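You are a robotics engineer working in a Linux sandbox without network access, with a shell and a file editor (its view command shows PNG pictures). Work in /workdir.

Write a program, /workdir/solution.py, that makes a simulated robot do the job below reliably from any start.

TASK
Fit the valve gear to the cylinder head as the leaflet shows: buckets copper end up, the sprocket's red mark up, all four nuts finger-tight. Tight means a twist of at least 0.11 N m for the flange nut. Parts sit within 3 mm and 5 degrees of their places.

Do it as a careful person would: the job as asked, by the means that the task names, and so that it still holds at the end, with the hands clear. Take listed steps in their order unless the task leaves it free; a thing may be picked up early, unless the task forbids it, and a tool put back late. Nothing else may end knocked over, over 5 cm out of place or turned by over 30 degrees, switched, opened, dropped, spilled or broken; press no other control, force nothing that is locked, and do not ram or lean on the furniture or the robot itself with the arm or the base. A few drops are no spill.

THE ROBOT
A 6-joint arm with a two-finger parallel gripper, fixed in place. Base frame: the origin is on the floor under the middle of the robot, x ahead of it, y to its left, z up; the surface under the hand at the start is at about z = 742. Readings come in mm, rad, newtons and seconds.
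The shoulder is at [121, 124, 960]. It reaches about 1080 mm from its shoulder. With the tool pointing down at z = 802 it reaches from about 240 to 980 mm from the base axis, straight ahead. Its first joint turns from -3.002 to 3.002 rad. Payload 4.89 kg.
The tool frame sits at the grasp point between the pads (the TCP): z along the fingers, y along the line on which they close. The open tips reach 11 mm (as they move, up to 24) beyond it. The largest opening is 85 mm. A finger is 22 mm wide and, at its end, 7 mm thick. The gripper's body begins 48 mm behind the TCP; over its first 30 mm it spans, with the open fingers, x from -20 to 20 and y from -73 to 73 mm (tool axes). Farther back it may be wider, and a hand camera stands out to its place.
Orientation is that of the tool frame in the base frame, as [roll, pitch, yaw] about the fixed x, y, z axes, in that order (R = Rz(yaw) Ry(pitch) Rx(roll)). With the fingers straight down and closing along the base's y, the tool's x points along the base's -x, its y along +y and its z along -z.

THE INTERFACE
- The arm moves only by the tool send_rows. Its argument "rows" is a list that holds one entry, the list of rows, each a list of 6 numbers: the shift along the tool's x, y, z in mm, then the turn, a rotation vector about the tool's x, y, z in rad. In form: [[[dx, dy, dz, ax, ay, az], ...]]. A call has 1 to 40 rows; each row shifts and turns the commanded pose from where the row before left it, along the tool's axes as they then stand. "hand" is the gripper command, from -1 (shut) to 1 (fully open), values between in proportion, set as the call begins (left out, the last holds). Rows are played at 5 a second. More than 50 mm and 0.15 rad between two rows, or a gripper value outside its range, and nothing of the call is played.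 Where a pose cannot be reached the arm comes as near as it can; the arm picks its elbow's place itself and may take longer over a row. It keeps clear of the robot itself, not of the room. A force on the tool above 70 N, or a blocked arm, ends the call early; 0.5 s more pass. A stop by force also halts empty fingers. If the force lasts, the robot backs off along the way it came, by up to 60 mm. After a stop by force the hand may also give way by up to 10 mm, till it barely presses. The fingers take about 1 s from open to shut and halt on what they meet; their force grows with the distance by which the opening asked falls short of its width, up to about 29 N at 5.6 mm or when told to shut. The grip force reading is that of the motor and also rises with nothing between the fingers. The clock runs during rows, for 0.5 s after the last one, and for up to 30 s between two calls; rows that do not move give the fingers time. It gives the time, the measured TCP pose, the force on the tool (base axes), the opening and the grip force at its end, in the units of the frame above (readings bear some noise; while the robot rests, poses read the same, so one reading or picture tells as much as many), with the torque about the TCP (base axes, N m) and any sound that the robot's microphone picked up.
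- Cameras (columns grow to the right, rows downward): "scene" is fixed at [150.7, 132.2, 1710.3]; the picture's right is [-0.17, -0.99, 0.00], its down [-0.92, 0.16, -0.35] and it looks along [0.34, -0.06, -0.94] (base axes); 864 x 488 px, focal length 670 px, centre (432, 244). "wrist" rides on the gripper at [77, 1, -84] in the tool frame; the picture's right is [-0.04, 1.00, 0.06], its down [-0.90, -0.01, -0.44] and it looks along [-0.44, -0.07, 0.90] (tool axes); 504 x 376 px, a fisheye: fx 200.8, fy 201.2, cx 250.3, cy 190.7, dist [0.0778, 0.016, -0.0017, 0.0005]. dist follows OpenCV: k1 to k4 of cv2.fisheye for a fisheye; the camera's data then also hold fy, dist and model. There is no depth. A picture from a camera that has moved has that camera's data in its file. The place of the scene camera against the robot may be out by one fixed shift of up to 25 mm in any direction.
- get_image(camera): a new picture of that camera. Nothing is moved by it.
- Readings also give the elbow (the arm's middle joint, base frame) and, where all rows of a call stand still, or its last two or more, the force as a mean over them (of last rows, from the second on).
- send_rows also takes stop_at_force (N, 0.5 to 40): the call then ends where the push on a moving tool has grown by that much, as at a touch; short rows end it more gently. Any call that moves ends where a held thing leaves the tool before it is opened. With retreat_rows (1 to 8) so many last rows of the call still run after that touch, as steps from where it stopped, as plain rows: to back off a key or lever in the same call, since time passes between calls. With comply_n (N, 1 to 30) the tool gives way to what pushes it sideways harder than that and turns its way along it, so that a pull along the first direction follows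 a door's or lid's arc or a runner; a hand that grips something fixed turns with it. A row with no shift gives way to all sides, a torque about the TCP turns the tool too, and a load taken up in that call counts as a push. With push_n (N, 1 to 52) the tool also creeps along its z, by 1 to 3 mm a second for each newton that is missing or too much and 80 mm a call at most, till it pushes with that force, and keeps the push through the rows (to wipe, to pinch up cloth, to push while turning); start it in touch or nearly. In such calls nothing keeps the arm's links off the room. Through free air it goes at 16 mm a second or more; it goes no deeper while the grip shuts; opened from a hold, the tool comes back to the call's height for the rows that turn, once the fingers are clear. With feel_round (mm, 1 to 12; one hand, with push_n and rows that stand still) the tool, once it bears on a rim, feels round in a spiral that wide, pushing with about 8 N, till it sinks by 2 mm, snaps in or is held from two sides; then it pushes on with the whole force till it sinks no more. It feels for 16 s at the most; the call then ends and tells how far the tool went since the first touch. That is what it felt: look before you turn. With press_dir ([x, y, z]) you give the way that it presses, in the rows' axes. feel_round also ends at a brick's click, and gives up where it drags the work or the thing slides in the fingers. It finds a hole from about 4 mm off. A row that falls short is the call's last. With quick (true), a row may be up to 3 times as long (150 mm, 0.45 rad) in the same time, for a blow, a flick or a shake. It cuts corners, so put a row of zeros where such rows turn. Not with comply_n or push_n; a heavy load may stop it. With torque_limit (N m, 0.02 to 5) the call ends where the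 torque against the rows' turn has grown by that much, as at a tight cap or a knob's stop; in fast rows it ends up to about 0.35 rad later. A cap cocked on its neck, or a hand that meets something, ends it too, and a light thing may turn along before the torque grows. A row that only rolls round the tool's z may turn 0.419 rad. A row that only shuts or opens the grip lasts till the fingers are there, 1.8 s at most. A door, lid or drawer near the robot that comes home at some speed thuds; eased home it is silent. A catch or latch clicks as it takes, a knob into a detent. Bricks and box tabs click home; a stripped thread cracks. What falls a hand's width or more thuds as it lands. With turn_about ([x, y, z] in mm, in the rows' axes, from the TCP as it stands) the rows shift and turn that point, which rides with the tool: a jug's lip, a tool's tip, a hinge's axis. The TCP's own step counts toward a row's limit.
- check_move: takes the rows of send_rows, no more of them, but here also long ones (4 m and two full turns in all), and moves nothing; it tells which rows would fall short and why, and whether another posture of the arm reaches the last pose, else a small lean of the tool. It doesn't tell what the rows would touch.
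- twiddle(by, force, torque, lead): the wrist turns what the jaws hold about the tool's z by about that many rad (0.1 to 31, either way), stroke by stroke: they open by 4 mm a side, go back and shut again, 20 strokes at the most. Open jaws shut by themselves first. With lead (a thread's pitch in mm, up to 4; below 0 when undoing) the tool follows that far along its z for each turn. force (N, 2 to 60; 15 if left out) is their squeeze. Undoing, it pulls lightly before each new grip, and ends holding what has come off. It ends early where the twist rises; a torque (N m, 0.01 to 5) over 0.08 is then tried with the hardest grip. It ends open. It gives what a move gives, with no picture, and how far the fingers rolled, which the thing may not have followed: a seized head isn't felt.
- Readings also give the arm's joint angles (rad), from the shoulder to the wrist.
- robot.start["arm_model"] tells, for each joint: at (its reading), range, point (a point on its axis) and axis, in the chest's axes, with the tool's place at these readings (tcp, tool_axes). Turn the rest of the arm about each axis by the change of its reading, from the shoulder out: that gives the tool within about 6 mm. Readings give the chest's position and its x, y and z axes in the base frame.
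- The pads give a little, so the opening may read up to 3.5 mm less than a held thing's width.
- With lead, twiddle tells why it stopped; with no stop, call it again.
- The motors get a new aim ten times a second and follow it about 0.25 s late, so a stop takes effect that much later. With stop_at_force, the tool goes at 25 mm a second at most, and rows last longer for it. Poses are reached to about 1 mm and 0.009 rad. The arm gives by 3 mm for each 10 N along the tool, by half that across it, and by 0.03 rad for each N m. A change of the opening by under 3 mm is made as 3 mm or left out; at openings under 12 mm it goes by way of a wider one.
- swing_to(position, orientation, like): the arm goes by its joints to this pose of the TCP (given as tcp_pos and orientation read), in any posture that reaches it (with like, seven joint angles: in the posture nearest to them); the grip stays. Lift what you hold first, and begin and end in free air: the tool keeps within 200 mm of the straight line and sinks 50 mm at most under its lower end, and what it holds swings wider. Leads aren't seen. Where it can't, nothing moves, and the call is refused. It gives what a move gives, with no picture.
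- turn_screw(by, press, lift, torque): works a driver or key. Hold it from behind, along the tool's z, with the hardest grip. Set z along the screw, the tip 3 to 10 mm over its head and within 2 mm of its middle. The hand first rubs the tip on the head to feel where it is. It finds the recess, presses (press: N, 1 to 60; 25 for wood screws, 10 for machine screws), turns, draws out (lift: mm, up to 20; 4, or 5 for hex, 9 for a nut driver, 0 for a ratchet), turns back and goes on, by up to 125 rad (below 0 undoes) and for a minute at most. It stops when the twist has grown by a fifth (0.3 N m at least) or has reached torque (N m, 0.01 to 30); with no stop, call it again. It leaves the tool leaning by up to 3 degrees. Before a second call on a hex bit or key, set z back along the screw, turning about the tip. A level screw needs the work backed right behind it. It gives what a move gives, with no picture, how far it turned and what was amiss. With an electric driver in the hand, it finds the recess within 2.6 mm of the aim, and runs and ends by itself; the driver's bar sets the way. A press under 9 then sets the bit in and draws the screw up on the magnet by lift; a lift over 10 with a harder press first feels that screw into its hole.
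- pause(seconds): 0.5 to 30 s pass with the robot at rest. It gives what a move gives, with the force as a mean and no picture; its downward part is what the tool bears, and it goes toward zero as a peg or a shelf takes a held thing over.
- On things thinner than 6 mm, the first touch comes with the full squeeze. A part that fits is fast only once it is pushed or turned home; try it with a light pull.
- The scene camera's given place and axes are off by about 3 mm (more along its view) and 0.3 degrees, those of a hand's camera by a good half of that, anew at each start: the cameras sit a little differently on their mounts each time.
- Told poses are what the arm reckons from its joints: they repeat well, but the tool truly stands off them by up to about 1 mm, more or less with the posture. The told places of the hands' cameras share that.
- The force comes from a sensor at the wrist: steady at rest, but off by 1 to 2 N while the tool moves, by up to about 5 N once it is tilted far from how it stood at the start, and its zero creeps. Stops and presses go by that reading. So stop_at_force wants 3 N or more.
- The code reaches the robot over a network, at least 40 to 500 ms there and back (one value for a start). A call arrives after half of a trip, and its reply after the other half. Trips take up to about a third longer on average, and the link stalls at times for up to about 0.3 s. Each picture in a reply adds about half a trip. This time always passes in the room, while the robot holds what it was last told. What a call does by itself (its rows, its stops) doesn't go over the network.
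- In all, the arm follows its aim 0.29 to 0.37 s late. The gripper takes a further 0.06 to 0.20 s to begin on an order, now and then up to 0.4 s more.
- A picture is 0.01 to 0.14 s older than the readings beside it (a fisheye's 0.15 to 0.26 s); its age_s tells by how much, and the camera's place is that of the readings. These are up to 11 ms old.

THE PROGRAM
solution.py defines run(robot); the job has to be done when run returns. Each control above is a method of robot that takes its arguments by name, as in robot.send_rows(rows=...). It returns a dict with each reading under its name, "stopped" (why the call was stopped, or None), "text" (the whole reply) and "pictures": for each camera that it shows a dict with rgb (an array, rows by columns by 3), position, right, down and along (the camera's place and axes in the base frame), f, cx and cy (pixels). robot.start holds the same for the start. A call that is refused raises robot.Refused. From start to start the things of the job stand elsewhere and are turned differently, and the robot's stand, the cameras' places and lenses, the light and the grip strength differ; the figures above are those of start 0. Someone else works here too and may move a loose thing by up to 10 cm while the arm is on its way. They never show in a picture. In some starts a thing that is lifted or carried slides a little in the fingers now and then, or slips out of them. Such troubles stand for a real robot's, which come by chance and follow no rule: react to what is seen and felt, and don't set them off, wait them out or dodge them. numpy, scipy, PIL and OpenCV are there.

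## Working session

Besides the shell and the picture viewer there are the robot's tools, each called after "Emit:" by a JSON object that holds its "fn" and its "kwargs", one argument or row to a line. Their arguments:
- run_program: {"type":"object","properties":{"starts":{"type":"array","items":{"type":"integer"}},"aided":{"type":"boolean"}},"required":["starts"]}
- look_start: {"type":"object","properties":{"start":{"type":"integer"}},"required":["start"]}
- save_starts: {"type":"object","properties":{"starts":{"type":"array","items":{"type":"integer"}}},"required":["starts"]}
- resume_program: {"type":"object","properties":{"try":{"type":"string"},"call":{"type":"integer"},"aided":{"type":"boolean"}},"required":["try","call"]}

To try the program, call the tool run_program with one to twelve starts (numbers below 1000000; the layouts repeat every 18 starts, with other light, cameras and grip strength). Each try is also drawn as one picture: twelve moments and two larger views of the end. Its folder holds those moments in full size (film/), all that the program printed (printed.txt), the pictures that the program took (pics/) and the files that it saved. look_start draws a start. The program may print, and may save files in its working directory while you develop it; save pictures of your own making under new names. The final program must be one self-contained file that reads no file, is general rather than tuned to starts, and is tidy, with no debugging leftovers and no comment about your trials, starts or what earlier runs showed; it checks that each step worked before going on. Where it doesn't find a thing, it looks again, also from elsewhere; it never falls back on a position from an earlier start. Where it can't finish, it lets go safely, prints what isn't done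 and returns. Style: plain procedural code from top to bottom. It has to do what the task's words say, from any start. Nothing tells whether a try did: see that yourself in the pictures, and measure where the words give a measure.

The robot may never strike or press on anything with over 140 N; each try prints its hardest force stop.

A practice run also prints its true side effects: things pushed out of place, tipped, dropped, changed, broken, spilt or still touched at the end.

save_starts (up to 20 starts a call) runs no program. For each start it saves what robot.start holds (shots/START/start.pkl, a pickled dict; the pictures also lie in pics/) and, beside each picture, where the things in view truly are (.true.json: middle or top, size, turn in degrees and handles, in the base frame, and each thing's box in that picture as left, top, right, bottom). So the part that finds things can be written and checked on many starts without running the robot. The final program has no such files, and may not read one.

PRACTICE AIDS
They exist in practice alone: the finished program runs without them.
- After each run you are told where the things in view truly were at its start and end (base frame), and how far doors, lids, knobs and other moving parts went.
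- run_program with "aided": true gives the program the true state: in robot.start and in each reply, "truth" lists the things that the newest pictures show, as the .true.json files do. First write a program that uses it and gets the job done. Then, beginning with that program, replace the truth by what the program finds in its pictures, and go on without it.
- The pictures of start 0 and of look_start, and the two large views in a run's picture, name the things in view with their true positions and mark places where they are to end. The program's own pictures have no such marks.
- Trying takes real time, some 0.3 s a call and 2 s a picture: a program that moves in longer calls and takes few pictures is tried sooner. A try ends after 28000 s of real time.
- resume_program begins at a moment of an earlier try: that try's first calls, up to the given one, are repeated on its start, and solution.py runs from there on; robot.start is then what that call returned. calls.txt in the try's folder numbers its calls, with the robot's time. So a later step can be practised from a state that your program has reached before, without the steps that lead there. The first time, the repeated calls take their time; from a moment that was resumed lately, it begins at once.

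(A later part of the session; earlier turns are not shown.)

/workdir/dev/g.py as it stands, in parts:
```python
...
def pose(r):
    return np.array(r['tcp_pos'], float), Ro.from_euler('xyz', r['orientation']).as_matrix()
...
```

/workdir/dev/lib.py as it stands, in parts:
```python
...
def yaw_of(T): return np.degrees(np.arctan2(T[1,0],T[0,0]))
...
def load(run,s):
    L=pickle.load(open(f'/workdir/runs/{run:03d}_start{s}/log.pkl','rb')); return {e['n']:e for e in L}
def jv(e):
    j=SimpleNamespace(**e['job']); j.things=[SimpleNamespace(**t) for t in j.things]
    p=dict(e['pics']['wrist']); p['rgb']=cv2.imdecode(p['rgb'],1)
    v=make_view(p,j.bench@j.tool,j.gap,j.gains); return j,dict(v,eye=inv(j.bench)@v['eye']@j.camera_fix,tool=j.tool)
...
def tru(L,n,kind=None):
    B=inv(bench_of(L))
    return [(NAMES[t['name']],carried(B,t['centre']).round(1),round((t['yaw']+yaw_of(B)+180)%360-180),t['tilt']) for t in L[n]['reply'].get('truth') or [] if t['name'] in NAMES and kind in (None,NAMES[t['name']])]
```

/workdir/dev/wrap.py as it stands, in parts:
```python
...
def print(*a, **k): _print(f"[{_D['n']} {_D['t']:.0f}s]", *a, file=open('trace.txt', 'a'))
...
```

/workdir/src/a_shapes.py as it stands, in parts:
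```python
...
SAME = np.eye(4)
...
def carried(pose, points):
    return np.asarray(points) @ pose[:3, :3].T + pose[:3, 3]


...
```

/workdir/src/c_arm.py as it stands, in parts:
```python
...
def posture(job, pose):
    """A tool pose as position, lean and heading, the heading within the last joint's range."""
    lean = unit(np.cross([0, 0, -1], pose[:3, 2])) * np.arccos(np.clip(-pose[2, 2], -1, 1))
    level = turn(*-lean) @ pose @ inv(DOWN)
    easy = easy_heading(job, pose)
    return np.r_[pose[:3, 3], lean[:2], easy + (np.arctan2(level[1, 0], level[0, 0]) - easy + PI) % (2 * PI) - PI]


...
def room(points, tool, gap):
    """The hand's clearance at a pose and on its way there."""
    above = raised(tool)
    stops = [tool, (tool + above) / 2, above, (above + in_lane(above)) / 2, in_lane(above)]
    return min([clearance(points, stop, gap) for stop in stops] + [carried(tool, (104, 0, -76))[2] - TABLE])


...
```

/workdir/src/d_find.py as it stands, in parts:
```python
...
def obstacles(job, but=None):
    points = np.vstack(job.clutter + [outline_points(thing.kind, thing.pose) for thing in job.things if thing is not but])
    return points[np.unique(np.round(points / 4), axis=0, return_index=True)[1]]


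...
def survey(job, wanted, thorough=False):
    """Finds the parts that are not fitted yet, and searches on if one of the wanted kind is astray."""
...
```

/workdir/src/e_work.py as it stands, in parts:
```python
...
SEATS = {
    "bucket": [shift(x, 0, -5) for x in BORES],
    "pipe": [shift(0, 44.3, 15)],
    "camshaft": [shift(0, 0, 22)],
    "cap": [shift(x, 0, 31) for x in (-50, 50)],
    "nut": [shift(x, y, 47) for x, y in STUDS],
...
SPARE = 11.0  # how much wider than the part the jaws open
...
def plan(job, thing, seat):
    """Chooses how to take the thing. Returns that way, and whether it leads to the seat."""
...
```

```bash
cd /workdir && cat src/e_work.py
```

```text
# ---------------------------------------------------------------- choosing a grip

# The parts' places, in the leaflet's order.
SEATS = {
    "bucket": [shift(x, 0, -5) for x in BORES],
    "pipe": [shift(0, 44.3, 15)],
    "camshaft": [shift(0, 0, 22)],
    "cap": [shift(x, 0, 31) for x in (-50, 50)],
    "nut": [shift(x, y, 47) for x, y in STUDS],
}
# How high above its seat a part first meets the head, and how high it is let go.
ENTRY = {"bucket": (18.5, 5), "pipe": (14, 0), "camshaft": (9, 0), "cap": (30, 5), "nut": (12, 7)}

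# The ways to pinch a part, first the one that it is fitted by: the hand's pose there in the
# part's frame, the part's width and how far the fingertips go past that point.
ACROSS_Y, ACROSS_Z = turn(z=PI / 2) @ DOWN, turn(y=PI / 2) @ DOWN
PINCHES = {
    "bucket": [(ACROSS_Y, 26, -1.5), (ACROSS_Y, 26, 4), (ACROSS_Z, 27, 4)],
    "pipe": [(shift(z=22) @ ACROSS_Y, 12, 7), (shift(z=6) @ DOWN, 46, 0), (shift(z=22) @ ACROSS_Z, 14, 3)],
    "camshaft": [(shift(x=5) @ ACROSS_Y, 14.6, 7)],
    "cap": [(DOWN, 16, 1), (shift(z=2) @ ACROSS_Y, 66, 3), (shift(y=20) @ ACROSS_Z, 18, 3)],
    "nut": [(ACROSS_Y, 13.8, 2.5), (ACROSS_Y, 15, 2), (ACROSS_Z, 14, 3)],
}
SPARE = 11.0  # how much wider than the part the jaws open


def roll_of(pose):
    return np.arctan2(pose[2, 1], pose[2, 2])


def stances(thing):
    """Poses that look the same as the thing's own; a round part's y is level in them."""
    if thing.kind not in ROUND:
        return [thing.pose]
    level = thing.pose @ turn(z=np.arctan2(thing.pose[2, 1], thing.pose[2, 0]))
    step = PI / 12 if abs(level[2, 2]) > 0.99 else PI
    return [level @ turn(z=spin) for spin in np.arange(0, 2 * PI, step)]


def awkwardness(job, points, tool, gap):
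    """A cost for a tool pose: little room round the hand, a far turn of the wrist, a lean."""
    if tool[2, 2] > -0.54 or abs(tool[2, 1]) > 0.5:
        return np.inf
    off_heading = abs(posture(job, tool)[5] - easy_heading(job, tool))
    if off_heading > 2.7:
        return np.inf
    return 40 * np.exp(-room(points, tool, gap) / 3) + off_heading ** 2 + 30 * (1 + tool[2, 2])


def ways(job, thing, pinches, pitches, goals):
    """The ways to carry the thing to one of the goals, which are pairs of a pose and a cost."""
    points, poses, found = obstacles(job, thing), stances(thing), []
    on_head = (abs(thing.pose[:2, 3] - [0, 6]) < [97, 47]).all()
    floor = max(underside(thing.kind, thing.pose), 0 if on_head else TABLE)
    for pinch, width, depth in pinches:
        for grip in [pinch @ turn(y=pitch) @ turn(z=flip) for pitch in pitches for flip in (0, PI)]:
            tips = poses[0] @ grip
            if tips[2, 2] > -0.54:
                continue
            short = max(depth + (tips[2, 3] - 11 * abs(tips[2, 0]) - floor - 1.2) / tips[2, 2], 0)
            grip = grip @ shift(z=depth - short - finger_reach(width))
            taking = [awkwardness(job, points, pose @ grip, width + SPARE) for pose in poses]
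            if min(taking) < np.inf:
                giving = [awkwardness(job, points, goal @ grip, width + 8) + cost for goal, cost in goals]
                found.append(SimpleNamespace(cost=min(taking) + min(giving) + 4 * short, grip=grip, width=width,
                                             pose=poses[np.argmin(taking)], goal=goals[np.argmin(giving)][0]))
    return found


def ways_to_seat(job, thing, seat):
    kind = thing.kind
    pinch, width, depth = PINCHES[kind][0]
    seat = shift(z=ENTRY[kind][1]) @ seat
    goals = [seat @ turn(z=spin) for spin in np.arange(0, 2 * PI, PI / 2 if kind == "nut" else PI)]
    if kind == "camshaft":
        pinch, goals = turn(x=-roll_of(thing.pose)) @ pinch, [seat @ turn(x=roll_of(thing.pose))]
    found = ways(job, thing, [(pinch, width, depth)], [0], [(goal, 0) for goal in goals])
    for way in found:
        # The camera sees the held camshaft best with the sprocket on its side.
        way.cost += 20 * (kind == "camshaft" and way.grip[0, 0] < 0)
    return found


def free_spots(job, thing):
    """Two places on the bench that are far from everything."""
    spots = level_grid((-280, 281, -160, 31), 10, TABLE).reshape(-1, 3)
    space = cKDTree(obstacles(job, thing)[:, :2]).query(spots[:, :2])[0]
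    best = spots[space.argmax()]
    return best, spots[(space * (norm(spots - best, axis=1) > 150)).argmax()]


def ways_aside(job, thing):
    """The ways to set the thing down in the open, as nearly the right way up as can be."""
    kind = thing.kind
    rests = [(rest, 150 * (not is_upright(rest))) for rest, _ in RESTS[kind][kind == "pipe":2]]
    if kind == "nut":
        rests.append((shift(z=9) @ turn(y=0.3), 0))
    goals = [(shift(*spot) @ turn(z=heading) @ rest, cost) for spot in free_spots(job, thing)
             for heading in np.arange(0, 2 * PI, PI / 4) for rest, cost in rests]
    if kind == "pipe":
        goals += [(holder.pose @ turn(z=heading) @ RESTS[kind][0][0], 0)
                  for holder in job.things if holder.kind == "holder" for heading in (0, PI)]
    pitches = np.arange(-4, 5, 2) if thing.pose[2, 2] > 0.99 else np.arange(32)
    return ways(job, thing, PINCHES[kind][kind in ROUND:], pitches * PI / 16, goals)


def best_way(job, found):
    for way in sorted(found, key=lambda way: way.cost)[:12]:
        if way.cost < 1000 and all(can_reach(job, route(job, pose @ way.grip) + [pose @ way.grip])
                                   for pose in (way.pose, way.goal)):
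            return way
    return None


def plan(job, thing, seat):
    """Chooses how to take the thing. Returns that way, and whether it leads to the seat."""
    direct = best_way(job, ways_to_seat(job, thing, seat))
    if direct and (direct.cost < 80 or thing.kind == "camshaft"):
        return direct, True
    aside = best_way(job, ways_aside(job, thing)) if thing.kind != "camshaft" else None
    if aside and (not direct or aside.cost + 50 < direct.cost):
        return aside, False
    if not direct:
        raise Trouble(f"there is no way to take the {thing.kind}")
    return direct, True


# ---------------------------------------------------------------- handling parts

def lower(job, tool, stride, force):
    """Goes straight down to the tool pose's height. Returns whether it met that force."""
    return creep(job, (0, 0, (tool - job.tool)[2, 3]), stride, force)


def hand_view(job):
    """A picture of the hand's camera, placed in the tool frame."""
    view = look(job)
    return dict(view, eye=inv(job.tool) @ view["eye"])


def check_hold(job, kind, width):
    if abs(job.gap - width) > (2.0 if width == PINCHES[kind][0][1] else 2.8):
        raise Trouble(f"the jaws do not hold the {kind} as they should")


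def pick(job, thing, way):
    """Grips the thing, watching it on the way down. Returns its pose in the tool frame."""
    kind, solids, views = thing.kind, screens(job, thing), []
    move(job, route(job, way.pose @ way.grip), hand=hand_for(way.width + SPARE))
    for height in (36, 26):
        views.append(look(job))
        way.pose = fit(views, kind, way.pose, looseness(kind, way.pose), solids)
        if not merit(views[-1:], kind, way.pose, solids):
            raise Trouble(f"the {kind} is not where it was")
        tool = way.pose @ way.grip
        move(job, [shift(z=height) @ tool], 5, stop_at_force=8)
    settle(job, tool, (0, 0, 20))
    if lower(job, tool, 1.5, 5) and job.tool[2, 3] > tool[2, 3] + 2.5:
        raise Trouble(f"the fingers met something beside the {kind}")
    set_gap(job, 0)
    check_hold(job, kind, way.width)
    held = inv(way.grip)
    held[[0, 2], 3] = (inv(job.tool) @ way.pose)[[0, 2], 3]
    return fit([hand_view(job)], kind, held, [0.7, 0.3, 0.3, 0.003, 0.01, 0.003])


def held_now(job, kind, held):
    """How the part sits in the fingers by now: it may have slid down or swung between the pads."""
    view, pads = hand_view(job), shift(z=finger_reach(job.gap) - 6)
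    edges = edges_seen(view, kind, held, ())
    tries = [(shift(*-slide * job.tool[2, :3] * [1, 0, 1]) @ pads @ turn(y=swing) @ inv(pads) @ held,
              0.006 * abs(slide) + 0.3 * abs(swing))
             for slide in np.arange(-3, 13, 0.75) for swing in np.linspace(-0.24, 0.24, 25)]
    held = max(tries, key=lambda pair: agreement(view, pair[0], edges).mean() - pair[1])[0]
    return fit([view], kind, held, [0.3 if kind in ROUND else 1, 0.3, 2, 0.003, 0.015, 0.003], reaches=(3, 2, 1.5, 1.5))


def bring(job, kind, way, held, height):
    """Carries the part to this height over the way's goal. Returns how it is held there."""
    tool = way.goal @ inv(held)
    move(job, route(job, tool, TRAVEL + 35 * (kind == "pipe")) + [shift(z=height + 14) @ tool], 25)
    check_hold(job, kind, way.width)
    held = held_now(job, kind, held)
    tool = way.goal @ inv(held)
    move(job, [shift(z=height) @ tool], 4, stop_at_force=10)
    settle(job, tool, carried(inv(tool), [*way.goal[:2, 3], underside(kind, way.goal)]))
    return held


def insert(job, kind, way, held):
    """Lowers the part into its holes or onto its studs, feeling for them where it meets a rim."""
    entry, release = ENTRY[kind]
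    for attempt in range(4):
        held = bring(job, kind, way, held, entry - release + 4)
        tool = way.goal @ inv(held)
        if kind == "camshaft":
            lower(job, tool, 1, 7 + 3 * attempt)
        elif lower(job, shift(z=-4 * (kind == "nut")) @ tool, 1, 4):
            note(job, job.robot.send_rows(rows=[[STILL] * 2], push_n=9, feel_round=4, press_dir=(-job.tool[2, :3]).tolist()))
        elif kind == "nut":
            continue
        if job.tool[2, 3] - tool[2, 3] < (3 if kind in ("nut", "camshaft") else 4.5):
            return check_hold(job, kind, way.width)
    raise Trouble(f"the {kind} does not go in")


def set_down(job, kind, way, held):
    if kind == "pipe" and is_upright(way.goal):
        return insert(job, kind, way, held)
    held = bring(job, kind, way, held, 8)
    lower(job, shift(z=-2) @ way.goal @ inv(held), 0.6, 3.5)


def let_go(job, lift=30):
    set_gap(job, job.gap + 8)
    move(job, [shift(z=lift) @ job.tool], 8)


def tighten(job):
    """Runs the nut down. A weak grip slips early, so the twist asked for falls toward what is needed."""
    for torque in (0.17, 0.17, 0.17, 0.15, 0.135, 0.135, 0.125, 0.125):
        reply = job.robot.twiddle(by=25, force=15, torque=torque, lead=1.25)
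        note(job, reply)
        if "rose to the torque" in reply["text"]:
            return
        if job.gap < 5:
            break
    raise Trouble("the nut does not get tight")


def press_home(job, kind, seat):
    """Presses on the part with shut fingers, and tells by their height whether it is seated."""
    top = outline_points(kind, seat)[:, 2].max() + finger_reach(0)
    tool = shift(*seat[:2, 3], top) @ turn(z=posture(job, job.tool)[5]) @ DOWN
    move(job, [shift(z=24) @ tool], 8, hand=-1)
    touched = lower(job, shift(z=-5) @ tool, 1.2, 6)
    print("   press", kind, touched, round(job.tool[2, 3] - top, 1))
    seated = touched and abs(job.tool[2, 3] - top) < 2.7
    move(job, [raised(job.tool)], 20)
    if not seated:
        raise Trouble(f"the {kind} is not in its seat")


def time_camshaft(job, thing):
    """Checks that the camshaft lies in its seat, and turns it by the sprocket until the mark is up."""
    seat, solids = SEATS["camshaft"][0], screens(job, thing)
    for _ in range(9):
        views = [look_from(job, viewpoint(*spot)) for spot in ((190, 0, 170, 1.57), (90, -70, 175))]
        thing.pose = fit(views, "camshaft", roll_by_mark(views, seat), [1, 0.5, 2, 0.1, 0.03, 0.005], solids)
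        roll = roll_of(thing.pose)
        print("   timing", thing.pose[:3, 3], round(np.degrees(roll), 1), round(merit(views, "camshaft", thing.pose, solids), 2))
        if not merit(views, "camshaft", thing.pose, solids) or apart(thing.pose, seat) > (3 if abs(roll) < 1 else 4.5):
            raise Trouble("the camshaft is not in its seat")
        if abs(roll) < 0.03:
            return
        tools = [seat @ turn(x=lean) @ shift(109.5 + thing.pose[0, 3], 0, 13 + finger_reach(0)) @ DOWN
                 for lean in np.linspace(0.5, -0.5, 9) * np.clip(roll, -1, 1)]
        move(job, route(job, tools[0]), hand=hand_for(19))
        move(job, [tools[0]], 5, stop_at_force=8)
        set_gap(job, 0)
        move(job, [tool @ inv(tools[0]) @ job.tool for tool in tools[1:]], 4)
        let_go(job)
    raise Trouble("the sprocket's mark does not stay up")


def fit_one(job, kind):
    """Takes one loose part of the kind to its seat, or a step toward where it can be taken from."""
    loose = [thing for thing in job.things if thing.kind == kind and thing.loose]
    if not loose:
        raise Trouble(f"no {kind} is to be seen")
    thing = job.part = max(loose, key=lambda thing: thing.score + (thing.pose[2, 3] > -15))
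    seats = open_seats(job, kind)
    seat = next((seat for seat in seats if norm((seat - thing.pose)[:2, 3]) < 3), seats[0])
    way, direct = plan(job, thing, seat)
    held = pick(job, thing, way)
    try:
        if not direct:
            set_down(job, kind, way, held)
        elif kind != "nut" or apart(way.pose, seat) > 9:
            insert(job, kind, way, held)
    except Trouble:
        if job.gap > 5:
            way.goal = way.pose
            set_down(job, kind, way, held)
        raise
    if direct and kind == "nut":
        tighten(job)
    let_go(job)
    if not direct:
        job.things = [other for other in job.things if other is not thing]
        return examine(job, kind, way.goal)
    if kind == "camshaft":
        time_camshaft(job, thing)
    else:
        press_home(job, kind, seat)
    thing.pose, thing.loose = seat, False


def open_seats(job, kind):
    return [seat for seat in SEATS[kind]
            if not any(thing.kind == kind and not thing.loose and apart(thing.pose, seat) < 5 for thing in job.things)]


def fit_all(job, kind):
    """Fills all seats of a kind, looking the bench over again after each mishap."""
    mishaps = 0
    for _ in range(24):
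        try:
            if job.stale or missing(job, kind):
                survey(job, kind, thorough=mishaps > 1)
            job.stale = False
            fit_one(job, kind)
            mishaps = 0
        except (Trouble, job.robot.Refused) as trouble:
            print(f"Trying again: {trouble}")
            job.things = [thing for thing in job.things if thing is not job.part or not thing.loose]
            job.stale, mishaps = True, mishaps + 1
            let_go(job)
        if not open_seats(job, kind):
            return
        if mishaps > 5:
            break
    raise Trouble(f"a {kind} could not be fitted")


def run(robot):
    start = robot.start
    job = SimpleNamespace(robot=robot, bench=shift(z=742 - TABLE) @ turn(z=-PI / 2), camera_fix=SAME, gains=1.0,
                          pivot=np.add(start["chest position"], start["arm_model"]["point"][0]),
                          things=[], clutter=[], part=None, stale=True)
    note(job, start)
    try:
        find_head(job)
        calibrate(job)
        for kind in SEATS:
            fit_all(job, kind)
        time_camshaft(job, next(thing for thing in job.things if thing.kind == "camshaft"))
        print("The valve gear is fitted.")
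    except (Trouble, robot.Refused) as trouble:
        undone = [f"{len(open_seats(job, kind))} x {kind}" for kind in SEATS if open_seats(job, kind)]
        print(f"Stopped: {trouble}. Not fitted: {', '.join(undone) or 'nothing'}.")
    try:
        move(job, [raised(job.tool, 280)], hand=1)
    except (Trouble, robot.Refused) as trouble:
        print(f"The hand could not be drawn back: {trouble}")
```

```bash
cd /workdir && cat dev/wrap.py dev/lib.py dev/build.sh dev/ev.py; ls runs | tail -50; ls dev
```

```text
# ======== development wrapper
import pickle as _pk, time as _time, traceback as _tb
np.set_printoptions(precision=2, suppress=True, linewidth=200)
_L = []; _D = {'t': 0, 'n': 0}; _print = print
def print(*a, **k): _print(f"[{_D['n']} {_D['t']:.0f}s]", *a, file=open('trace.txt', 'a'))
class _Proxy:
    def __init__(s, r): s._r = r; s.start = r.start; s.Refused = r.Refused
    def __getattr__(s, n):
        def f(**kw):
            r = getattr(s._r, n)(**kw); _D['n'] += 1; _D['t'] = r.get('t', _D['t']); j = _D.get('job')
            e = dict(call=n, n=_D['n'], kw=kw, reply={k: v for k, v in r.items() if k != 'pictures'})
            if r.get('pictures') and j:
                e['pics'] = {c: dict(p, rgb=cv2.imencode('.png', p['rgb'])[1]) for c, p in r['pictures'].items()}
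                e['job'] = dict({k: v for k, v in vars(j).items() if k not in ('robot', 'things')}, things=[dict(vars(t)) for t in j.things])
            if r.get('stopped') and 'as was asked' not in r['stopped']: print('   stop:', n, r['stopped'][:70], 'F', r.get('ft_force'), 'gap', r.get('finger_gap'))
            _L.append(e); return r
        return f
def _spy(name, show):
    g = globals().get(name)
    if g is None: return
    def f(*a, **k):
        if a and isinstance(a[0], SimpleNamespace) and hasattr(a[0], 'robot'): _D['job'] = a[0]
        r = g(*a, **k); m = show(r, *a)
        if m: print('  ', name, m)
        return r
    globals()[name] = f
def _ps(p): return f"{p[:3, 3].round(1)} {Rotation.from_matrix(p[:3, :3]).as_euler('xyz', degrees=True).round(1)}"
_spy('note', lambda *a: None)
_spy('calibrate', lambda r, j: f"{_ps(j.bench)} fix {_ps(j.camera_fix)} gains {j.gains}")
_spy('survey', lambda r, j, *a: ' | '.join(f"{t.kind} {t.pose[:3, 3].round()} {t.pose[2, 2]:.1f} {t.score:.2f}" for t in j.things if t.loose or t.kind in ('holder', 'cradle')))
_spy('examine', lambda r, j, k, p: f"{k} {_ps(p)} -> " + (f"{_ps(j.things[-1].pose)} {j.things[-1].score:.2f}" if j.things[-1].kind == k and apart(j.things[-1].pose, p) < 45 else 'nothing'))
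_spy('plan', lambda r, j, t, *a: f"{t.kind} direct {r[1]} cost {r[0].cost:.0f} w {r[0].width} take {posture(j, r[0].pose @ r[0].grip).round(1)} give {posture(j, r[0].goal @ r[0].grip).round(1)} room {room(obstacles(j, t), r[0].pose @ r[0].grip, r[0].width + SPARE):.1f}")
_spy('pick', lambda r, j, t, w: f"{t.kind} at {w.pose[:3, 3].round(1)} held {r[:3, 3]} gap {j.gap}")
_spy('held_now', lambda r, j, k, h: f"{k} d {(r - h)[:3, 3]} turn {np.degrees(turn_of(r @ inv(h))).round(1)}")
_run = run
def run(robot):
    import warnings; warnings.simplefilter('ignore')
    try: _run(_Proxy(robot))
    except Exception: print('CRASH', _tb.format_exc())
    print('END cpu', round(_time.process_time()))
    _pk.dump(_L, open('log.pkl', 'wb'))
import glob, pickle, json, time, os, sys
os.environ['OMP_NUM_THREADS']='1';os.environ['OPENBLAS_NUM_THREADS']='1'
for _f in sorted(glob.glob('/workdir/src/*.py')): exec(compile(open(_f).read(), _f, 'exec'))
from g import sheet
np.set_printoptions(precision=2, suppress=True, linewidth=170)
def tool_of(r):
    T=shift(*r['tcp_pos']);T[:3,:3]=Rotation.from_euler('xyz',r['orientation']).as_matrix();return T
def vw(r,B=SAME,fix=SAME):
    p=r.get('pose',r); v=make_view(r['pictures']['wrist'],tool_of(p),p['finger_gap'])
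    v['eye']=inv(B)@v['eye']@fix; v['tool']=inv(B)@v['tool']; return v
def yaw_of(T): return np.degrees(np.arctan2(T[1,0],T[0,0]))
def true_head(tr):
    pipe=[t for t in tr if t['name']=='oil pipe'][0]
    return shift(*pipe['centre'])@turn(z=np.radians(pipe['yaw']))@shift(205.4,146,19)
def overlay(v,kind,pose,size=400,screens=(),dots=True,pad=8,mask=False):
    px=project(v,carried(pose,SHAPES[kind]['edges'][:,0])); c=(px.min(0)+px.max(0))/2; h=(px.max(0)-px.min(0)).max()/2+pad
    s=size/2/h; M=np.array([[s,0,size/2-s*c[0]],[0,s,size/2-s*c[1]]])
    rgb=v['rgb'].copy()
    if mask: rgb[v['clear']==0]+=[0,0,70]
    im=cv2.warpAffine(np.clip(rgb[:,:,::-1]*1.1,0,255).astype(np.uint8),M,(size,size),flags=cv2.INTER_CUBIC)
    if dots:
        for q in project(v,carried(pose,edges_seen(v,kind,pose,screens)[:,0])): cv2.circle(im,tuple(np.round(M@[*q,1]).astype(int)),1,(0,255,0),-1)
    return im
from scipy.spatial import cKDTree
def dimfit(kind,fn,G,inst,reaches=(3,2,2,1.5,1.5,1.5),prior=1.):
    """inst: list of dict(arr=f(v)->pairs, spread, screens); returns dims, values"""
    keys=list(G); g=np.array([G[k] for k in keys],float)+np.random.default_rng(1).uniform(.002,.02,len(keys))
    vals=[np.zeros(len(i['spread'])) for i in inst]
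    for reach in reaches:
        SHAPES[kind]=fn(**dict(zip(keys,g))); P0=SHAPES[kind]['edges'][:,0]; tree=cKDTree(P0)
        D=[(fn(**dict(zip(keys,g+1e-5*e)))['edges'][:,0]-P0)/1e-5 for e in np.eye(len(g))]
        A=np.eye(len(g))*prior;b=np.zeros(len(g));back=[];allr=[]
        for i,v in zip(inst,vals):
            pairs=i['arr'](v); tr=[trace(w,p,edges_seen(w,kind,p,i.get('screens',())),reach) for w,p in pairs]
            f=lambda pairs,tr:np.concatenate([misfit(*p,t) for p,t in zip(pairs,tr)])
            r=f(pairs,tr); sp=np.array(i['spread'],float)+1e-9
            J=np.array([(f(i['arr'](v+1e-3*e),tr)-r)/1e-3 for e in np.diag(sp)])
            ix=[tree.query(t[0])[1] if len(t[0]) else np.zeros(0,int) for t in tr]
            K=np.array([(f(pairs,[(t[0]+1e-2*d[j],t[1],t[2]) for t,j in zip(tr,ix)])-r)/1e-2 for d in D])
            w=1/(1+(r/(reach/2.5))**2); allr.append(r)
            Hi=inv((J*w)@J.T+np.eye(len(sp))); C=(K*w)@J.T; bj=(J*w)@r+v/sp
            A+=(K*w)@K.T-C@Hi@C.T; b+=(K*w)@r-C@Hi@bj; back.append((Hi,C,bj))
        dg=-np.linalg.solve(A,b); g+=dg
        for v,i,(Hi,C,bj) in zip(vals,inst,back): v-=(Hi@(bj+C.T@dg))*i['spread']
        print(reach,np.median(abs(np.concatenate(allr))).round(3),end=' | ')
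    G=dict(zip(keys,g.round(2).tolist())); print(G); SHAPES[kind]=fn(**G)
    return G,vals
def screen(shape): return dict(shape,edges=shape['edges'][:0])
def above(shape,z): return dict(shape,edges=shape['edges'][shape['edges'][:,0,2]>z])
def balance(V,v0):
    g=sample(v0['rgb'],project(v0,np.array([[0,0,0],[0,30,0],[0,-30,0],[80,35,0],[-80,35,0.]]))).mean(0)
    for v in V: v['rgb']=v['rgb']*(g.mean()/g)
def load(run,s):
    L=pickle.load(open(f'/workdir/runs/{run:03d}_start{s}/log.pkl','rb')); return {e['n']:e for e in L}
def jv(e):
    j=SimpleNamespace(**e['job']); j.things=[SimpleNamespace(**t) for t in j.things]
    p=dict(e['pics']['wrist']); p['rgb']=cv2.imdecode(p['rgb'],1)
    v=make_view(p,j.bench@j.tool,j.gap,j.gains); return j,dict(v,eye=inv(j.bench)@v['eye']@j.camera_fix,tool=j.tool)
def crop(v,point,half=60,size=400):
    c=project(v,np.array([point],float))[0]; s=size/2/half; M=np.array([[s,0,size/2-s*c[0]],[0,s,size/2-s*c[1]]])
    return cv2.warpAffine(np.clip(v['rgb'][:,:,::-1]*1.1,0,255).astype(np.uint8),M,(size,size),flags=cv2.INTER_CUBIC)
NAMES={'tappet bucket':'bucket','oil pipe':'pipe','camshaft':'camshaft','bearing cap':'cap','flange nut':'nut'}
def bench_of(L): return [e['job']['bench'] for e in L.values() if 'job' in e][-1]
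def tru(L,n,kind=None):
    B=inv(bench_of(L))
    return [(NAMES[t['name']],carried(B,t['centre']).round(1),round((t['yaw']+yaw_of(B)+180)%360-180),t['tilt']) for t in L[n]['reply'].get('truth') or [] if t['name'] in NAMES and kind in (None,NAMES[t['name']])]
cd /workdir; cat src/*.py > solution.py; [ "$1" = final ] || cat dev/wrap.py $1 >> solution.py; python3 -m py_compile solution.py; rm -rf __pycache__; wc -l solution.py
# events from truth: python3 dev/ev.py RUN [starts]
exec(open('/workdir/dev/lib.py').read())
run=int(sys.argv[1]); starts=[int(a) for a in sys.argv[2:]] or sorted(int(d.split('start')[1]) for d in glob.glob(f'runs/{run:03d}_start*'))
for s in starts:
    L=load(run,s); B=inv(bench_of(L)); held=None; lifts=0; print('== start',s, 'grip',max(e['reply'].get('gripper_force',0) for e in L.values()))
    prev=[]
    for n,e in L.items():
        r=e['reply']
        if 'tcp_pos' not in r: continue
        T=B@tool_of(r); tr=tru(L,n)
        near=sorted(tr,key=lambda t:norm(t[1]-carried(T,[0,0,22])))[:1]
        if e['kw'].get('hand')==-1 and near and r['finger_gap']>5:
            held=(near[0][0],carried(inv(T),near[0][1]),near[0][3],T[:3,3]); lifts+=1; prev=tr; continue
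        if held and 'left the tool' in (r['stopped'] or ''):
            later=[t for m in range(n+1,min(n+14,max(L))) for t in tru(L,m,held[0]) if all(norm(t[1]-p[1])>3 for k in range(1,n-1) for p in tru(L,k,held[0]))]
            print(f'  [{n}] lift {lifts} DROP',held[0],'from',held[3].round(),'tool',T[:3,3].round(),r['stopped'][:18],'of',len(e['kw'].get('rows',[[0]])[0]),'->',later[-1][1:] if later else None); held=None
        elif held and (e['call']!='send_rows' or 'hand' in e['kw']): held=None
        elif held and near and near[0][0]==held[0]:
            d=carried(inv(T),near[0][1])-held[1]
            if norm(d)>2.2 or abs(near[0][3]-held[2])>2: print(f'  [{n}] lift {lifts} slide',held[0],d.round(1),'tilt',held[2],near[0][3],'stopped' if r['stopped'] else ''); held=(held[0],held[1]+d,near[0][3],held[3])
    for l in open(f'runs/{run:03d}_start{s}/trace.txt'):
        if not any(k in l for k in ('   ','put ','seated ','twiddle','END')): print('     ',l.strip()[:90])
002_start8
003_start0
004_start0
005_start0
006_start0
007_start0
008_start0
009_start10
009_start11
009_start12
009_start13
009_start14
009_start16
009_start2
009_start3
009_start5
009_start6
009_start8
009_start9
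010_start1
010_start13
010_start16
010_start3
011_start18
011_start20
011_start22
011_start23
011_start24
011_start25
011_start26
011_start27
011_start29
011_start32
011_start33
011_start35
012_start26
012_start29
012_start33
012_start35
build.sh
cal.pkl
cal0.npy
cal9.pkl
cal9b.pkl
cal9c.pkl
ev.py
g.py
lib.py
seq.py
t1.py
t10.py
t2.py
t3.py
t4.py
t5.py
t5b.py
t6.py
t7.py
t8.py
t9.py
wrap.py
x1.py
x2.py
x3.py
x4.py
x4b.py
x4c.py
x5.py
x_base.py
x_go.py
```

```bash
cd /workdir && sh dev/build.sh && cat dev/t8.py && cat dev/seq.py && python3 dev/seq.py 11 20 1 45 | cut -c1-200; nproc
```

```text
1232 solution.py
from lib import *
cal=pickle.load(open('dev/cal.pkl','rb'))
A=(-400,450,-260,240)
K=dict(bucket=('tappet bucket',shift(z=TABLE+13.5),0,12),nut=('flange nut',shift(z=TABLE+7),0,20),cap=('bearing cap',shift(z=TABLE+9),PI,6),
 pipe=('oil pipe',shift(z=TABLE+33),PI,8),camshaft=('camshaft',None,2*PI,3),holder=('h',shift(z=TABLE),PI,2),cradle=('c',shift(z=TABLE),PI,2))
R={k:[] for k in K};T={k:0 for k in K}
for n,(s,(B,fix)) in enumerate(cal.items()):
    if not s or n%2!=int(sys.argv[1]): continue
    L=pickle.load(open(f'runs/009_start{s}/log.pkl','rb'))
    V=[vw(r,B,fix) for g,r in L if g in('survey','over')]; balance(V,V[0])
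    tr=[t for g,r in L for t in r['truth']]+[dict(name='h',centre=carried(B,[-205,-145,TABLE])),dict(name='c',centre=carried(B,[-25,-155,TABLE]))]
    for kind,(name,rest,span,n) in K.items():
        t0=time.time()
        for rs in [rest] if rest is not None else [shift(z=TABLE+26)@turn(y=-.04)]:
          for rank,p in enumerate(sweep(V,kind,rs,A,n,(0,span),2.2 if kind in('camshaft','cradle','holder') else 1.5)):
            if abs(p[0,3])<124 and abs(p[1,3])<62: continue
            W=sorted(V,key=lambda v:norm(v['eye'][:2,3]-p[:2,3]))[:2]
            q=fit(W,kind,p,[3,3,8,.2,.05,.05] if kind=='camshaft' else [3,3,1,0,0,.05*(span>0)],SHAPES['head']['solids'])
            c=carried(B@q,[11.5*(kind=='camshaft'),0,0])
            t=min(tr,key=lambda t:norm(t['centre']-c)); d=norm(t['centre']-c)
            R[kind].append((t['name'] if d<4 else '-',s,rank,round(float(match(W,kind,q,SHAPES['head']['solids'])),2),q[:3,3].round(),round(float(colour_match(W,kind,q)),2) if kind in SPOTS else 0))
        T[kind]+=(time.time()-t0)/6
    t0=time.time()
    for a in((-800,-400,70,260),(-200,200,70,260),(350,750,50,260)):
        p=sweep(V,'leaflet',shift(z=TABLE),a,1,(-.55,.55),3)[0]; W=sorted(V,key=lambda v:norm(v['eye'][:2,3]-p[:2,3]))[:3]
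        q=fit(W,'leaflet',p,[5,5,0,.05,0,.05]); c=carried(B@p,[0,96,133]); t=min(tr,key=lambda t:norm(t['centre']-c))
        print(s,p[:2,3],round(yaw_of(p)),turn_of(inv(p)@q)[0].round(2),round(match(W,'leaflet',q),2),round(norm(t['centre']-c)),end=' | ')
    print(round(time.time()-t0,1))
for kind,rs in R.items():
    good=[r for r in rs if r[0]==K[kind][0]]; bad=sorted([r for r in rs if r[0] not in(K[kind][0],'pillar nut')],key=lambda r:-r[3]-.3*r[5])
    if good: print(kind,round(T[kind],1),len(good),'rank',max(r[2] for r in good),'score',sorted(r[3] for r in good)[:5],'colour',sorted(r[5] for r in good)[:4])
    for r in bad[:3]: print('   ',*r)
# python3 dev/seq.py RUN START FROM TO
exec(open('/workdir/dev/lib.py').read())
run,s,a,b=map(int,sys.argv[1:5]); L=load(run,s); B=inv(bench_of(L))
tr={}
for l in open(f'runs/{run:03d}_start{s}/trace.txt'):
    if l.startswith('[') and l[1].isdigit(): tr.setdefault(int(l[1:].split()[0]),[]).append(l.split(']',1)[1].strip())
for n in range(a,min(b,max(L))+1):
    e=L[n]; r=e['reply']
    if 'tcp_pos' in r and e['call'] not in('get_image','check_move'):
        T=B@tool_of(r); near=sorted(tru(L,n),key=lambda t:norm(t[1]-carried(T,[0,0,22])))[:1]
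        print(n,e['call'][:4],len(e['kw'].get('rows',[[]])[0]),T[:3,3].round(1),'lean',(T[:2,2]*1e3).round().astype(int),'F',(B[:3,:3]@r['ft_force']).round(1),'g',r['finger_gap'],*(near[0] if near else ()))
    for l in tr.get(n,[]): print('     ',l[:150])
1 send 10 [ 19.9 -35.9 317.9] lean [-4  5] F [0.4 0.1 0.2] g 85.2 nut [143.3 -10.1 -45.8] 142 0
3 send 3 [  2.5  -1.  307.5] lean [-2 -1] F [-0.2 -0.3  0.6] g 85.2 cap [ -1.4 131.2 -43.1] -71 0
4 send 5 [  2.7  19.2 205.8] lean [-4  6] F [-0.6 -0.   0.5] g 85.2 cap [ -1.4 131.2 -43.1] -71 0
6 send 5 [  2.1  70.1 105.2] lean [-4  5] F [-0.8  0.4  0.6] g 85.2 cap [ -1.4 131.2 -43.1] -71 0
8 send 14 [ 61.9  -0.5 105.4] lean [0 1] F [-0.7  0.3  0.3] g 85.2 nut [143.3 -10.1 -45.8] 142 0
10 send 5 [ 13.5  -0.2 112.8] lean [297   2] F [-0.7 -0.3 -0.1] g 85.2 nut [143.3 -10.1 -45.8] 142 0
12 send 27 [-57.9  -0.3 105.6] lean [-7  1] F [-0.3 -0.1  0.6] g 85.2 bucket [-200.4  -19.1  -39. ] 23 0
14 send 5 [ -8.8  -0.6 112.5] lean [-293    6] F [ 0.1 -0.6 -0.1] g 85.2 cap [ -1.4 131.2 -43.1] -71 0
16 send 16 [  1.7 -60.6 115.2] lean [-3  2] F [-0.3  0.3 -0.2] g 85.2 camshaft [ 111.9 -162.1  -35.2] -161 12
      calibrate [ 368.2 -514.6  797.5] [  -0.2   -0.1 -141.9] fix [-0.1  0.5 -2.8] [-0.1  0.2  0.2] gains [1.04 1.   0.96]
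18 send 9 [290.7 -69.1 146.6] lean [-3  2] F [-0.5  0.2 -0.3] g 85.2 nut [265.5 -30.9 -46.2] 67 0
20 send 6 [288.6  80.2 146.9] lean [-4  0] F [ 0.5 -0.4 -0. ] g 85.2 nut [267.4  12.1 -46.1] -102 0
22 send 8 [ 40.4 100.4 145.3] lean [ 5 -1] F [ 0.5 -0.   0.3] g 85.2 cap [ -1.4 131.2 -43.1] -71 0
24 send 8 [-209.8   90.3  146.9] lean [ 3 -1] F [ 0.8 -0.3 -0.1] g 85.2 bucket [-254.9   96.1  -38.6] 47 0
26 send 6 [-209.1  -70.3  147.2] lean [-6 -4] F [-0.2 -0.4 -0.2] g 85.2 pipe [-204.2 -145.7  -19.4] 0 0
28 send 8 [ 40.  -79.9 147.7] lean [4 0] F [0.1 0.  0.3] g 85.2 camshaft [ 111.9 -162.1  -35.2] -161 12
      find holder [-205.8 -144.5  -51.7] [0.1 0.2 0.3] 0.89
      find cradle [ -25.4 -154.4  -52.3] [-0.2 -0.7  0.1] 0.63
      find camshaft [ 122.3 -157.6  -34.5] [  10.5   -4.8 -160.8] 0.72
      find pipe [-205.1 -144.5  -19. ] [ 0.1  0.1 -0.4] 0.94
      find cap [232.4 -73.1 -44.1] [ 0.   0.1 66. ] 1.10 | [ -1.8 131.6 -42.3] [  0.1   0.  108.6] 0.98
      find bucket [-200.7  -18.   -37.9] [-0.1  0.1 -0. ] 1.06 | [-136.3 -122.2  -38.4] [-0.   0.2 -0. ] 1.05 | [-272.8 -156.7  -38.2] [0.1 0.1 0. ] 1.03 | 
      find nut [264.9 -29.2 -45.6] [ 0.1 -0.1 -0. ] 0.88 | [142.6  -8.7 -45. ] [-0.  0. -0.] 0.87 | [267.3  12.7 -45.4] [-0.1 -0.1  0. ] 0.86 | [186.5  73.4
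      plan bucket cost 15.0 take [-200.63  -17.96  -12.37   -0.      0.      0.  ] give [-75.     0.    20.5   -0.    -0.    -1.57] room 20.0
31 send 9 [-201.1  -18.4  105.4] lean [-1  3] F [-0.   0.3  0.4] g 36.8 bucket [-200.4  -19.1  -39. ] 23 0
33 send 6 [-200.   -18.4   17.5] lean [-1 -2] F [-0.6 -0.1  0.6] g 36.8 bucket [-200.4  -19.1  -39. ] 23 0
35 send 3 [-200.1  -17.2    6.9] lean [-1 -2] F [ 0.2 -0.2  0.9] g 36.8 bucket [-200.4  -19.1  -39. ] 23 0
36 send 7 [-201.1  -16.9  -12.9] lean [-8 -9] F [-0.1  0.2  0.3] g 36.8 bucket [-200.4  -19.1  -39. ] 23 0
37 send 1 [-201.1  -17.   -12.9] lean [ -9 -11] F [-0.3  0.4  0.1] g 26.0 bucket [-201.1  -18.5  -39. ] 23 0
      held_as_seen bucket at [-0.01 -0.13 25.73] d [-0.26 -0.13  0.02] turn [-0.  0.  0.] m 0.71 gap 26.0
39 send 19 [-74.7  -1.   51.1] lean [8 1] F [0.3 0.  0.4] g 26.0 bucket [-75.   -0.5  25.7] -67 2
      held_as_seen bucket at [ 0.21  0.18 25.75] d [0.22 0.31 0.03] turn [ 0.  -0.2  0. ] m 0.75 gap 26.0
41 send 2 [-74.8   0.5  41.1] lean [ 0 -1] F [ 0.3 -0.5  0.3] g 26.0 bucket [-75.8   0.1  15.7] -67 1
42 send 1 [-74.6  -0.7  41.4] lean [-9 -1] F [ 0.  -0.3  0.3] g 26.0 bucket [-75.6  -1.3  15.7] -67 1
43 send 8 [-74.6  -0.5  26. ] lean [5 3] F [2.5 2.2 0.8] g 26.0 bucket [-75.   -0.4  -0.3] -67 1
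      put bucket head [-0.09 -0.24] touched False short 0.3 off [ 0.21 -0.1 ]
44 send 1 [-75.5  -0.5  25.9] lean [-4  3] F [0.  0.4 0.6] g 34.5 bucket [-75.   -0.4  -5.3] -65 0
45 send 3 [-75.5  -1.   37.5] lean [-4  3] F [-0.   0.1  0.4] g 34.5 bucket [-75.   -0.4  -5.3] -65 0
2
```

```bash
cd /workdir && cat > dev/t11.py <<'EOF'
exec(open('/workdir/dev/lib.py').read())
import warnings; warnings.simplefilter('ignore')
cases=[(10,s) for s in (1,3,13,16)]+[(11,s) for s in (18,20,22,23,24,25,26,27,29,32,33,35)]+[(12,26)]
if len(sys.argv)>2: cases=[(int(sys.argv[1]),int(s)) for s in sys.argv[2:]]
else: cases=cases[int(sys.argv[1])::2]
def can_reach(job,poses): return True
def examine(job,kind,pose): print('   examine',kind,pose[:3,3].round(),pose[2,2].round(1)); job.things.append(SimpleNamespace(kind=kind,pose=pose,score=.1,loose=True))
for run,s in cases:
    L=load(run,s); E=[e for e in L.values() if 'pics' in e]
    def look_from(job,pose):
        e=min(E[8:],key=lambda e:norm(e['job']['tool'][:3,3]-pose[:3,3])+e['n']*.1); return jv(e)[1]
    job,_=jv(E[8]); job.clutter=[]; job.things=[SimpleNamespace(kind='head',pose=SAME,loose=False)]
    t0=time.time(); survey(job,'nut'); t1=time.time()
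    tr=[]
    for n in range(1,30):
        for t in tru(L,n):
            if all(norm(t[1]-u[1])>3 for u in tr): tr.append(t)
    print('==',run,s,f'{t1-t0:.0f}s',[t.kind for t in job.things if t.kind in('holder','cradle')],len(job.clutter)-2,'leaflets')
    for t in tr:
        d=min([norm(carried(u.pose,[11.5*(u.kind=='camshaft'),0,0])-t[1]) for u in job.things if u.kind==t[0]],default=99)
        if d>4: print('   MISSED',t,round(d))
    out=[]
    for kind in SEATS:
        for thing,seat in zip([t for t in job.things if t.kind==kind],SEATS[kind]):
            t0=time.time()
            try:
                way,direct=plan(job,thing,seat); r=room(obstacles(job,thing),way.pose@way.grip,way.width+SPARE)
                out.append(f"{kind[:3]} {way.cost:.0f}")
                if not direct or way.cost>60 or r<2 or time.time()-t0>3: print('   ',kind,thing.pose[:3,3].round(),round(yaw_of(thing.pose)),'direct',direct,f'cost {way.cost:.0f} room {r:.1f} w {way.width}',posture(job,way.pose@way.grip).round(1),f'{time.time()-t0:.1f}s')
            except Trouble as t: print('   ',kind,thing.pose[:3,3].round(),t)
            thing.pose,thing.loose=seat,False
    print('   ',' '.join(out))
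EOF
(python3 dev/t11.py 0 > /tmp/o0 2>&1 & python3 dev/t11.py 1 > /tmp/o1 2>&1; wait); cat /tmp/o0 /tmp/o1
```

```text
== 10 1 9s ['holder', 'cradle'] 3 leaflets
    buc 15 buc 16 buc 15 buc 18 pip 4 cam 11 cap 23 cap 22 nut 4 nut 4 nut 19 nut 4
== 10 13 9s ['holder', 'cradle'] 3 leaflets
    cap [  3. -94. -43.] 92 direct True cost 45 room 1.9 w 16 [  2.7 -93.7 -20.   -0.    0.   -1.5] 0.0s
    buc 16 buc 17 buc 15 buc 15 pip 4 cam 12 cap 45 cap 28 nut 4 nut 4 nut 4 nut 4
== 11 18 9s ['holder', 'cradle'] 3 leaflets
    nut [  23. -121.  -45.] 0 direct True cost 41 room 0.2 w 13.8 [  23.2 -121.2  -23.8    0.    -0.    -0.1] 0.1s
    buc 15 buc 16 buc 16 buc 15 pip 3 cam 10 cap 23 cap 22 nut 4 nut 4 nut 18 nut 41
== 11 22 9s ['holder', 'cradle'] 2 leaflets
    nut [ 31.  83. -45.] 0 direct True cost 28 room 1.4 w 13.8 [ 30.8  82.8 -23.5   0.    0.   -0.2] 0.2s
    buc 16 buc 17 buc 15 buc 16 pip 4 cam 11 cap 27 cap 24 nut 4 nut 4 nut 8 nut 28
== 11 24 8s ['holder', 'cradle'] 3 leaflets
    buc 15 buc 17 buc 16 buc 16 pip 3 cam 9 cap 24 cap 22 nut 6 nut 6 nut 4 nut 6
== 11 26 10s ['holder', 'cradle'] 3 leaflets
    buc 16 buc 17 buc 14 buc 15 pip 4 cam 13 cap 24 cap 23 nut 4 nut 4 nut 4 nut 12
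== 11 29 9s ['holder', 'cradle'] 3 leaflets
    buc 15 buc 16 buc 15 buc 15 pip 4 cam 14 cap 22 cap 24 nut 5 nut 23 nut 4 nut 4
== 11 33 10s ['holder', 'cradle'] 3 leaflets
    buc 15 buc 16 buc 17 buc 15 pip 4 cam 12 cap 25 cap 24 nut 4 nut 4 nut 4 nut 4
   examine nut [111.  87. -45.] -1.0
== 12 26 11s ['holder', 'cradle'] 3 leaflets
    nut [111.  87. -45.] -180 direct False cost 184 room 8.1 w 15 [122.9  94.2 -24.7  -0.3   0.5   2.1] 1.5s
    buc 16 buc 17 buc 14 buc 15 pip 4 cam 13 cap 24 cap 23 nut 4 nut 4 nut 4 nut 184
== 10 3 9s ['holder', 'cradle'] 3 leaflets
    cap [146. -24. -43.] 19 direct False cost 7 room 8.7 w 66 [150.9 -22.  -27.9  -0.1   0.4  -1.2] 0.5s
    buc 17 buc 16 buc 15 buc 16 pip 4 cam 26 cap 22 cap 7 nut 4 nut 6 nut 4 nut 15
   examine nut [-305.  -30.  -45.] -1.0
== 10 16 10s ['holder'] 3 leaflets
   MISSED ('nut', array([-23.9,  85.1, -44.7]), -110, 0) 166
    cap [247. 176. -42.] 141 direct False cost 5 room 7.7 w 66 [247.1 176.2 -25.8   0.    0.    0.9] 0.4s
    nut [-74. -73. -45.] 0 direct True cost 65 room -1.3 w 13.8 [-74.1 -72.7 -23.3   0.    0.   -0.2] 0.2s
    nut [-305.  -30.  -45.] 180 direct False cost 175 room 20.0 w 15 [-302.   -43.   -24.7    0.6    0.1    0.2] 0.6s
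    buc 16 buc 17 buc 15 buc 15 pip 4 cam 9 cap 23 cap 5 nut 4 nut 21 nut 65 nut 175
== 11 20 9s ['holder', 'cradle'] 3 leaflets
    buc 15 buc 16 buc 16 buc 15 pip 4 cam 8 cap 24 cap 23 nut 4 nut 28 nut 4 nut 4
== 11 23 9s ['holder', 'cradle'] 3 leaflets
    buc 15 buc 16 buc 15 buc 15 pip 4 cam 11 cap 29 cap 22 nut 4 nut 4 nut 17 nut 4
== 11 25 9s ['holder', 'cradle'] 3 leaflets
    buc 16 buc 16 buc 16 buc 16 pip 4 cam 10 cap 23 cap 24 nut 4 nut 4 nut 4 nut 9
== 11 27 9s ['holder', 'cradle'] 3 leaflets
    buc 18 buc 16 buc 15 buc 16 pip 4 cam 10 cap 23 cap 22 nut 4 nut 4 nut 16 nut 6
== 11 32 9s ['holder', 'cradle'] 3 leaflets
    buc 15 buc 17 buc 14 buc 19 pip 4 cam 27 cap 29 cap 24 nut 4 nut 4 nut 4 nut 4
== 11 35 10s ['holder', 'cradle'] 3 leaflets
    buc 17 buc 16 buc 15 buc 16 pip 4 cam 12 cap 22 cap 22 nut 4 nut 4 nut 4 nut 6
```

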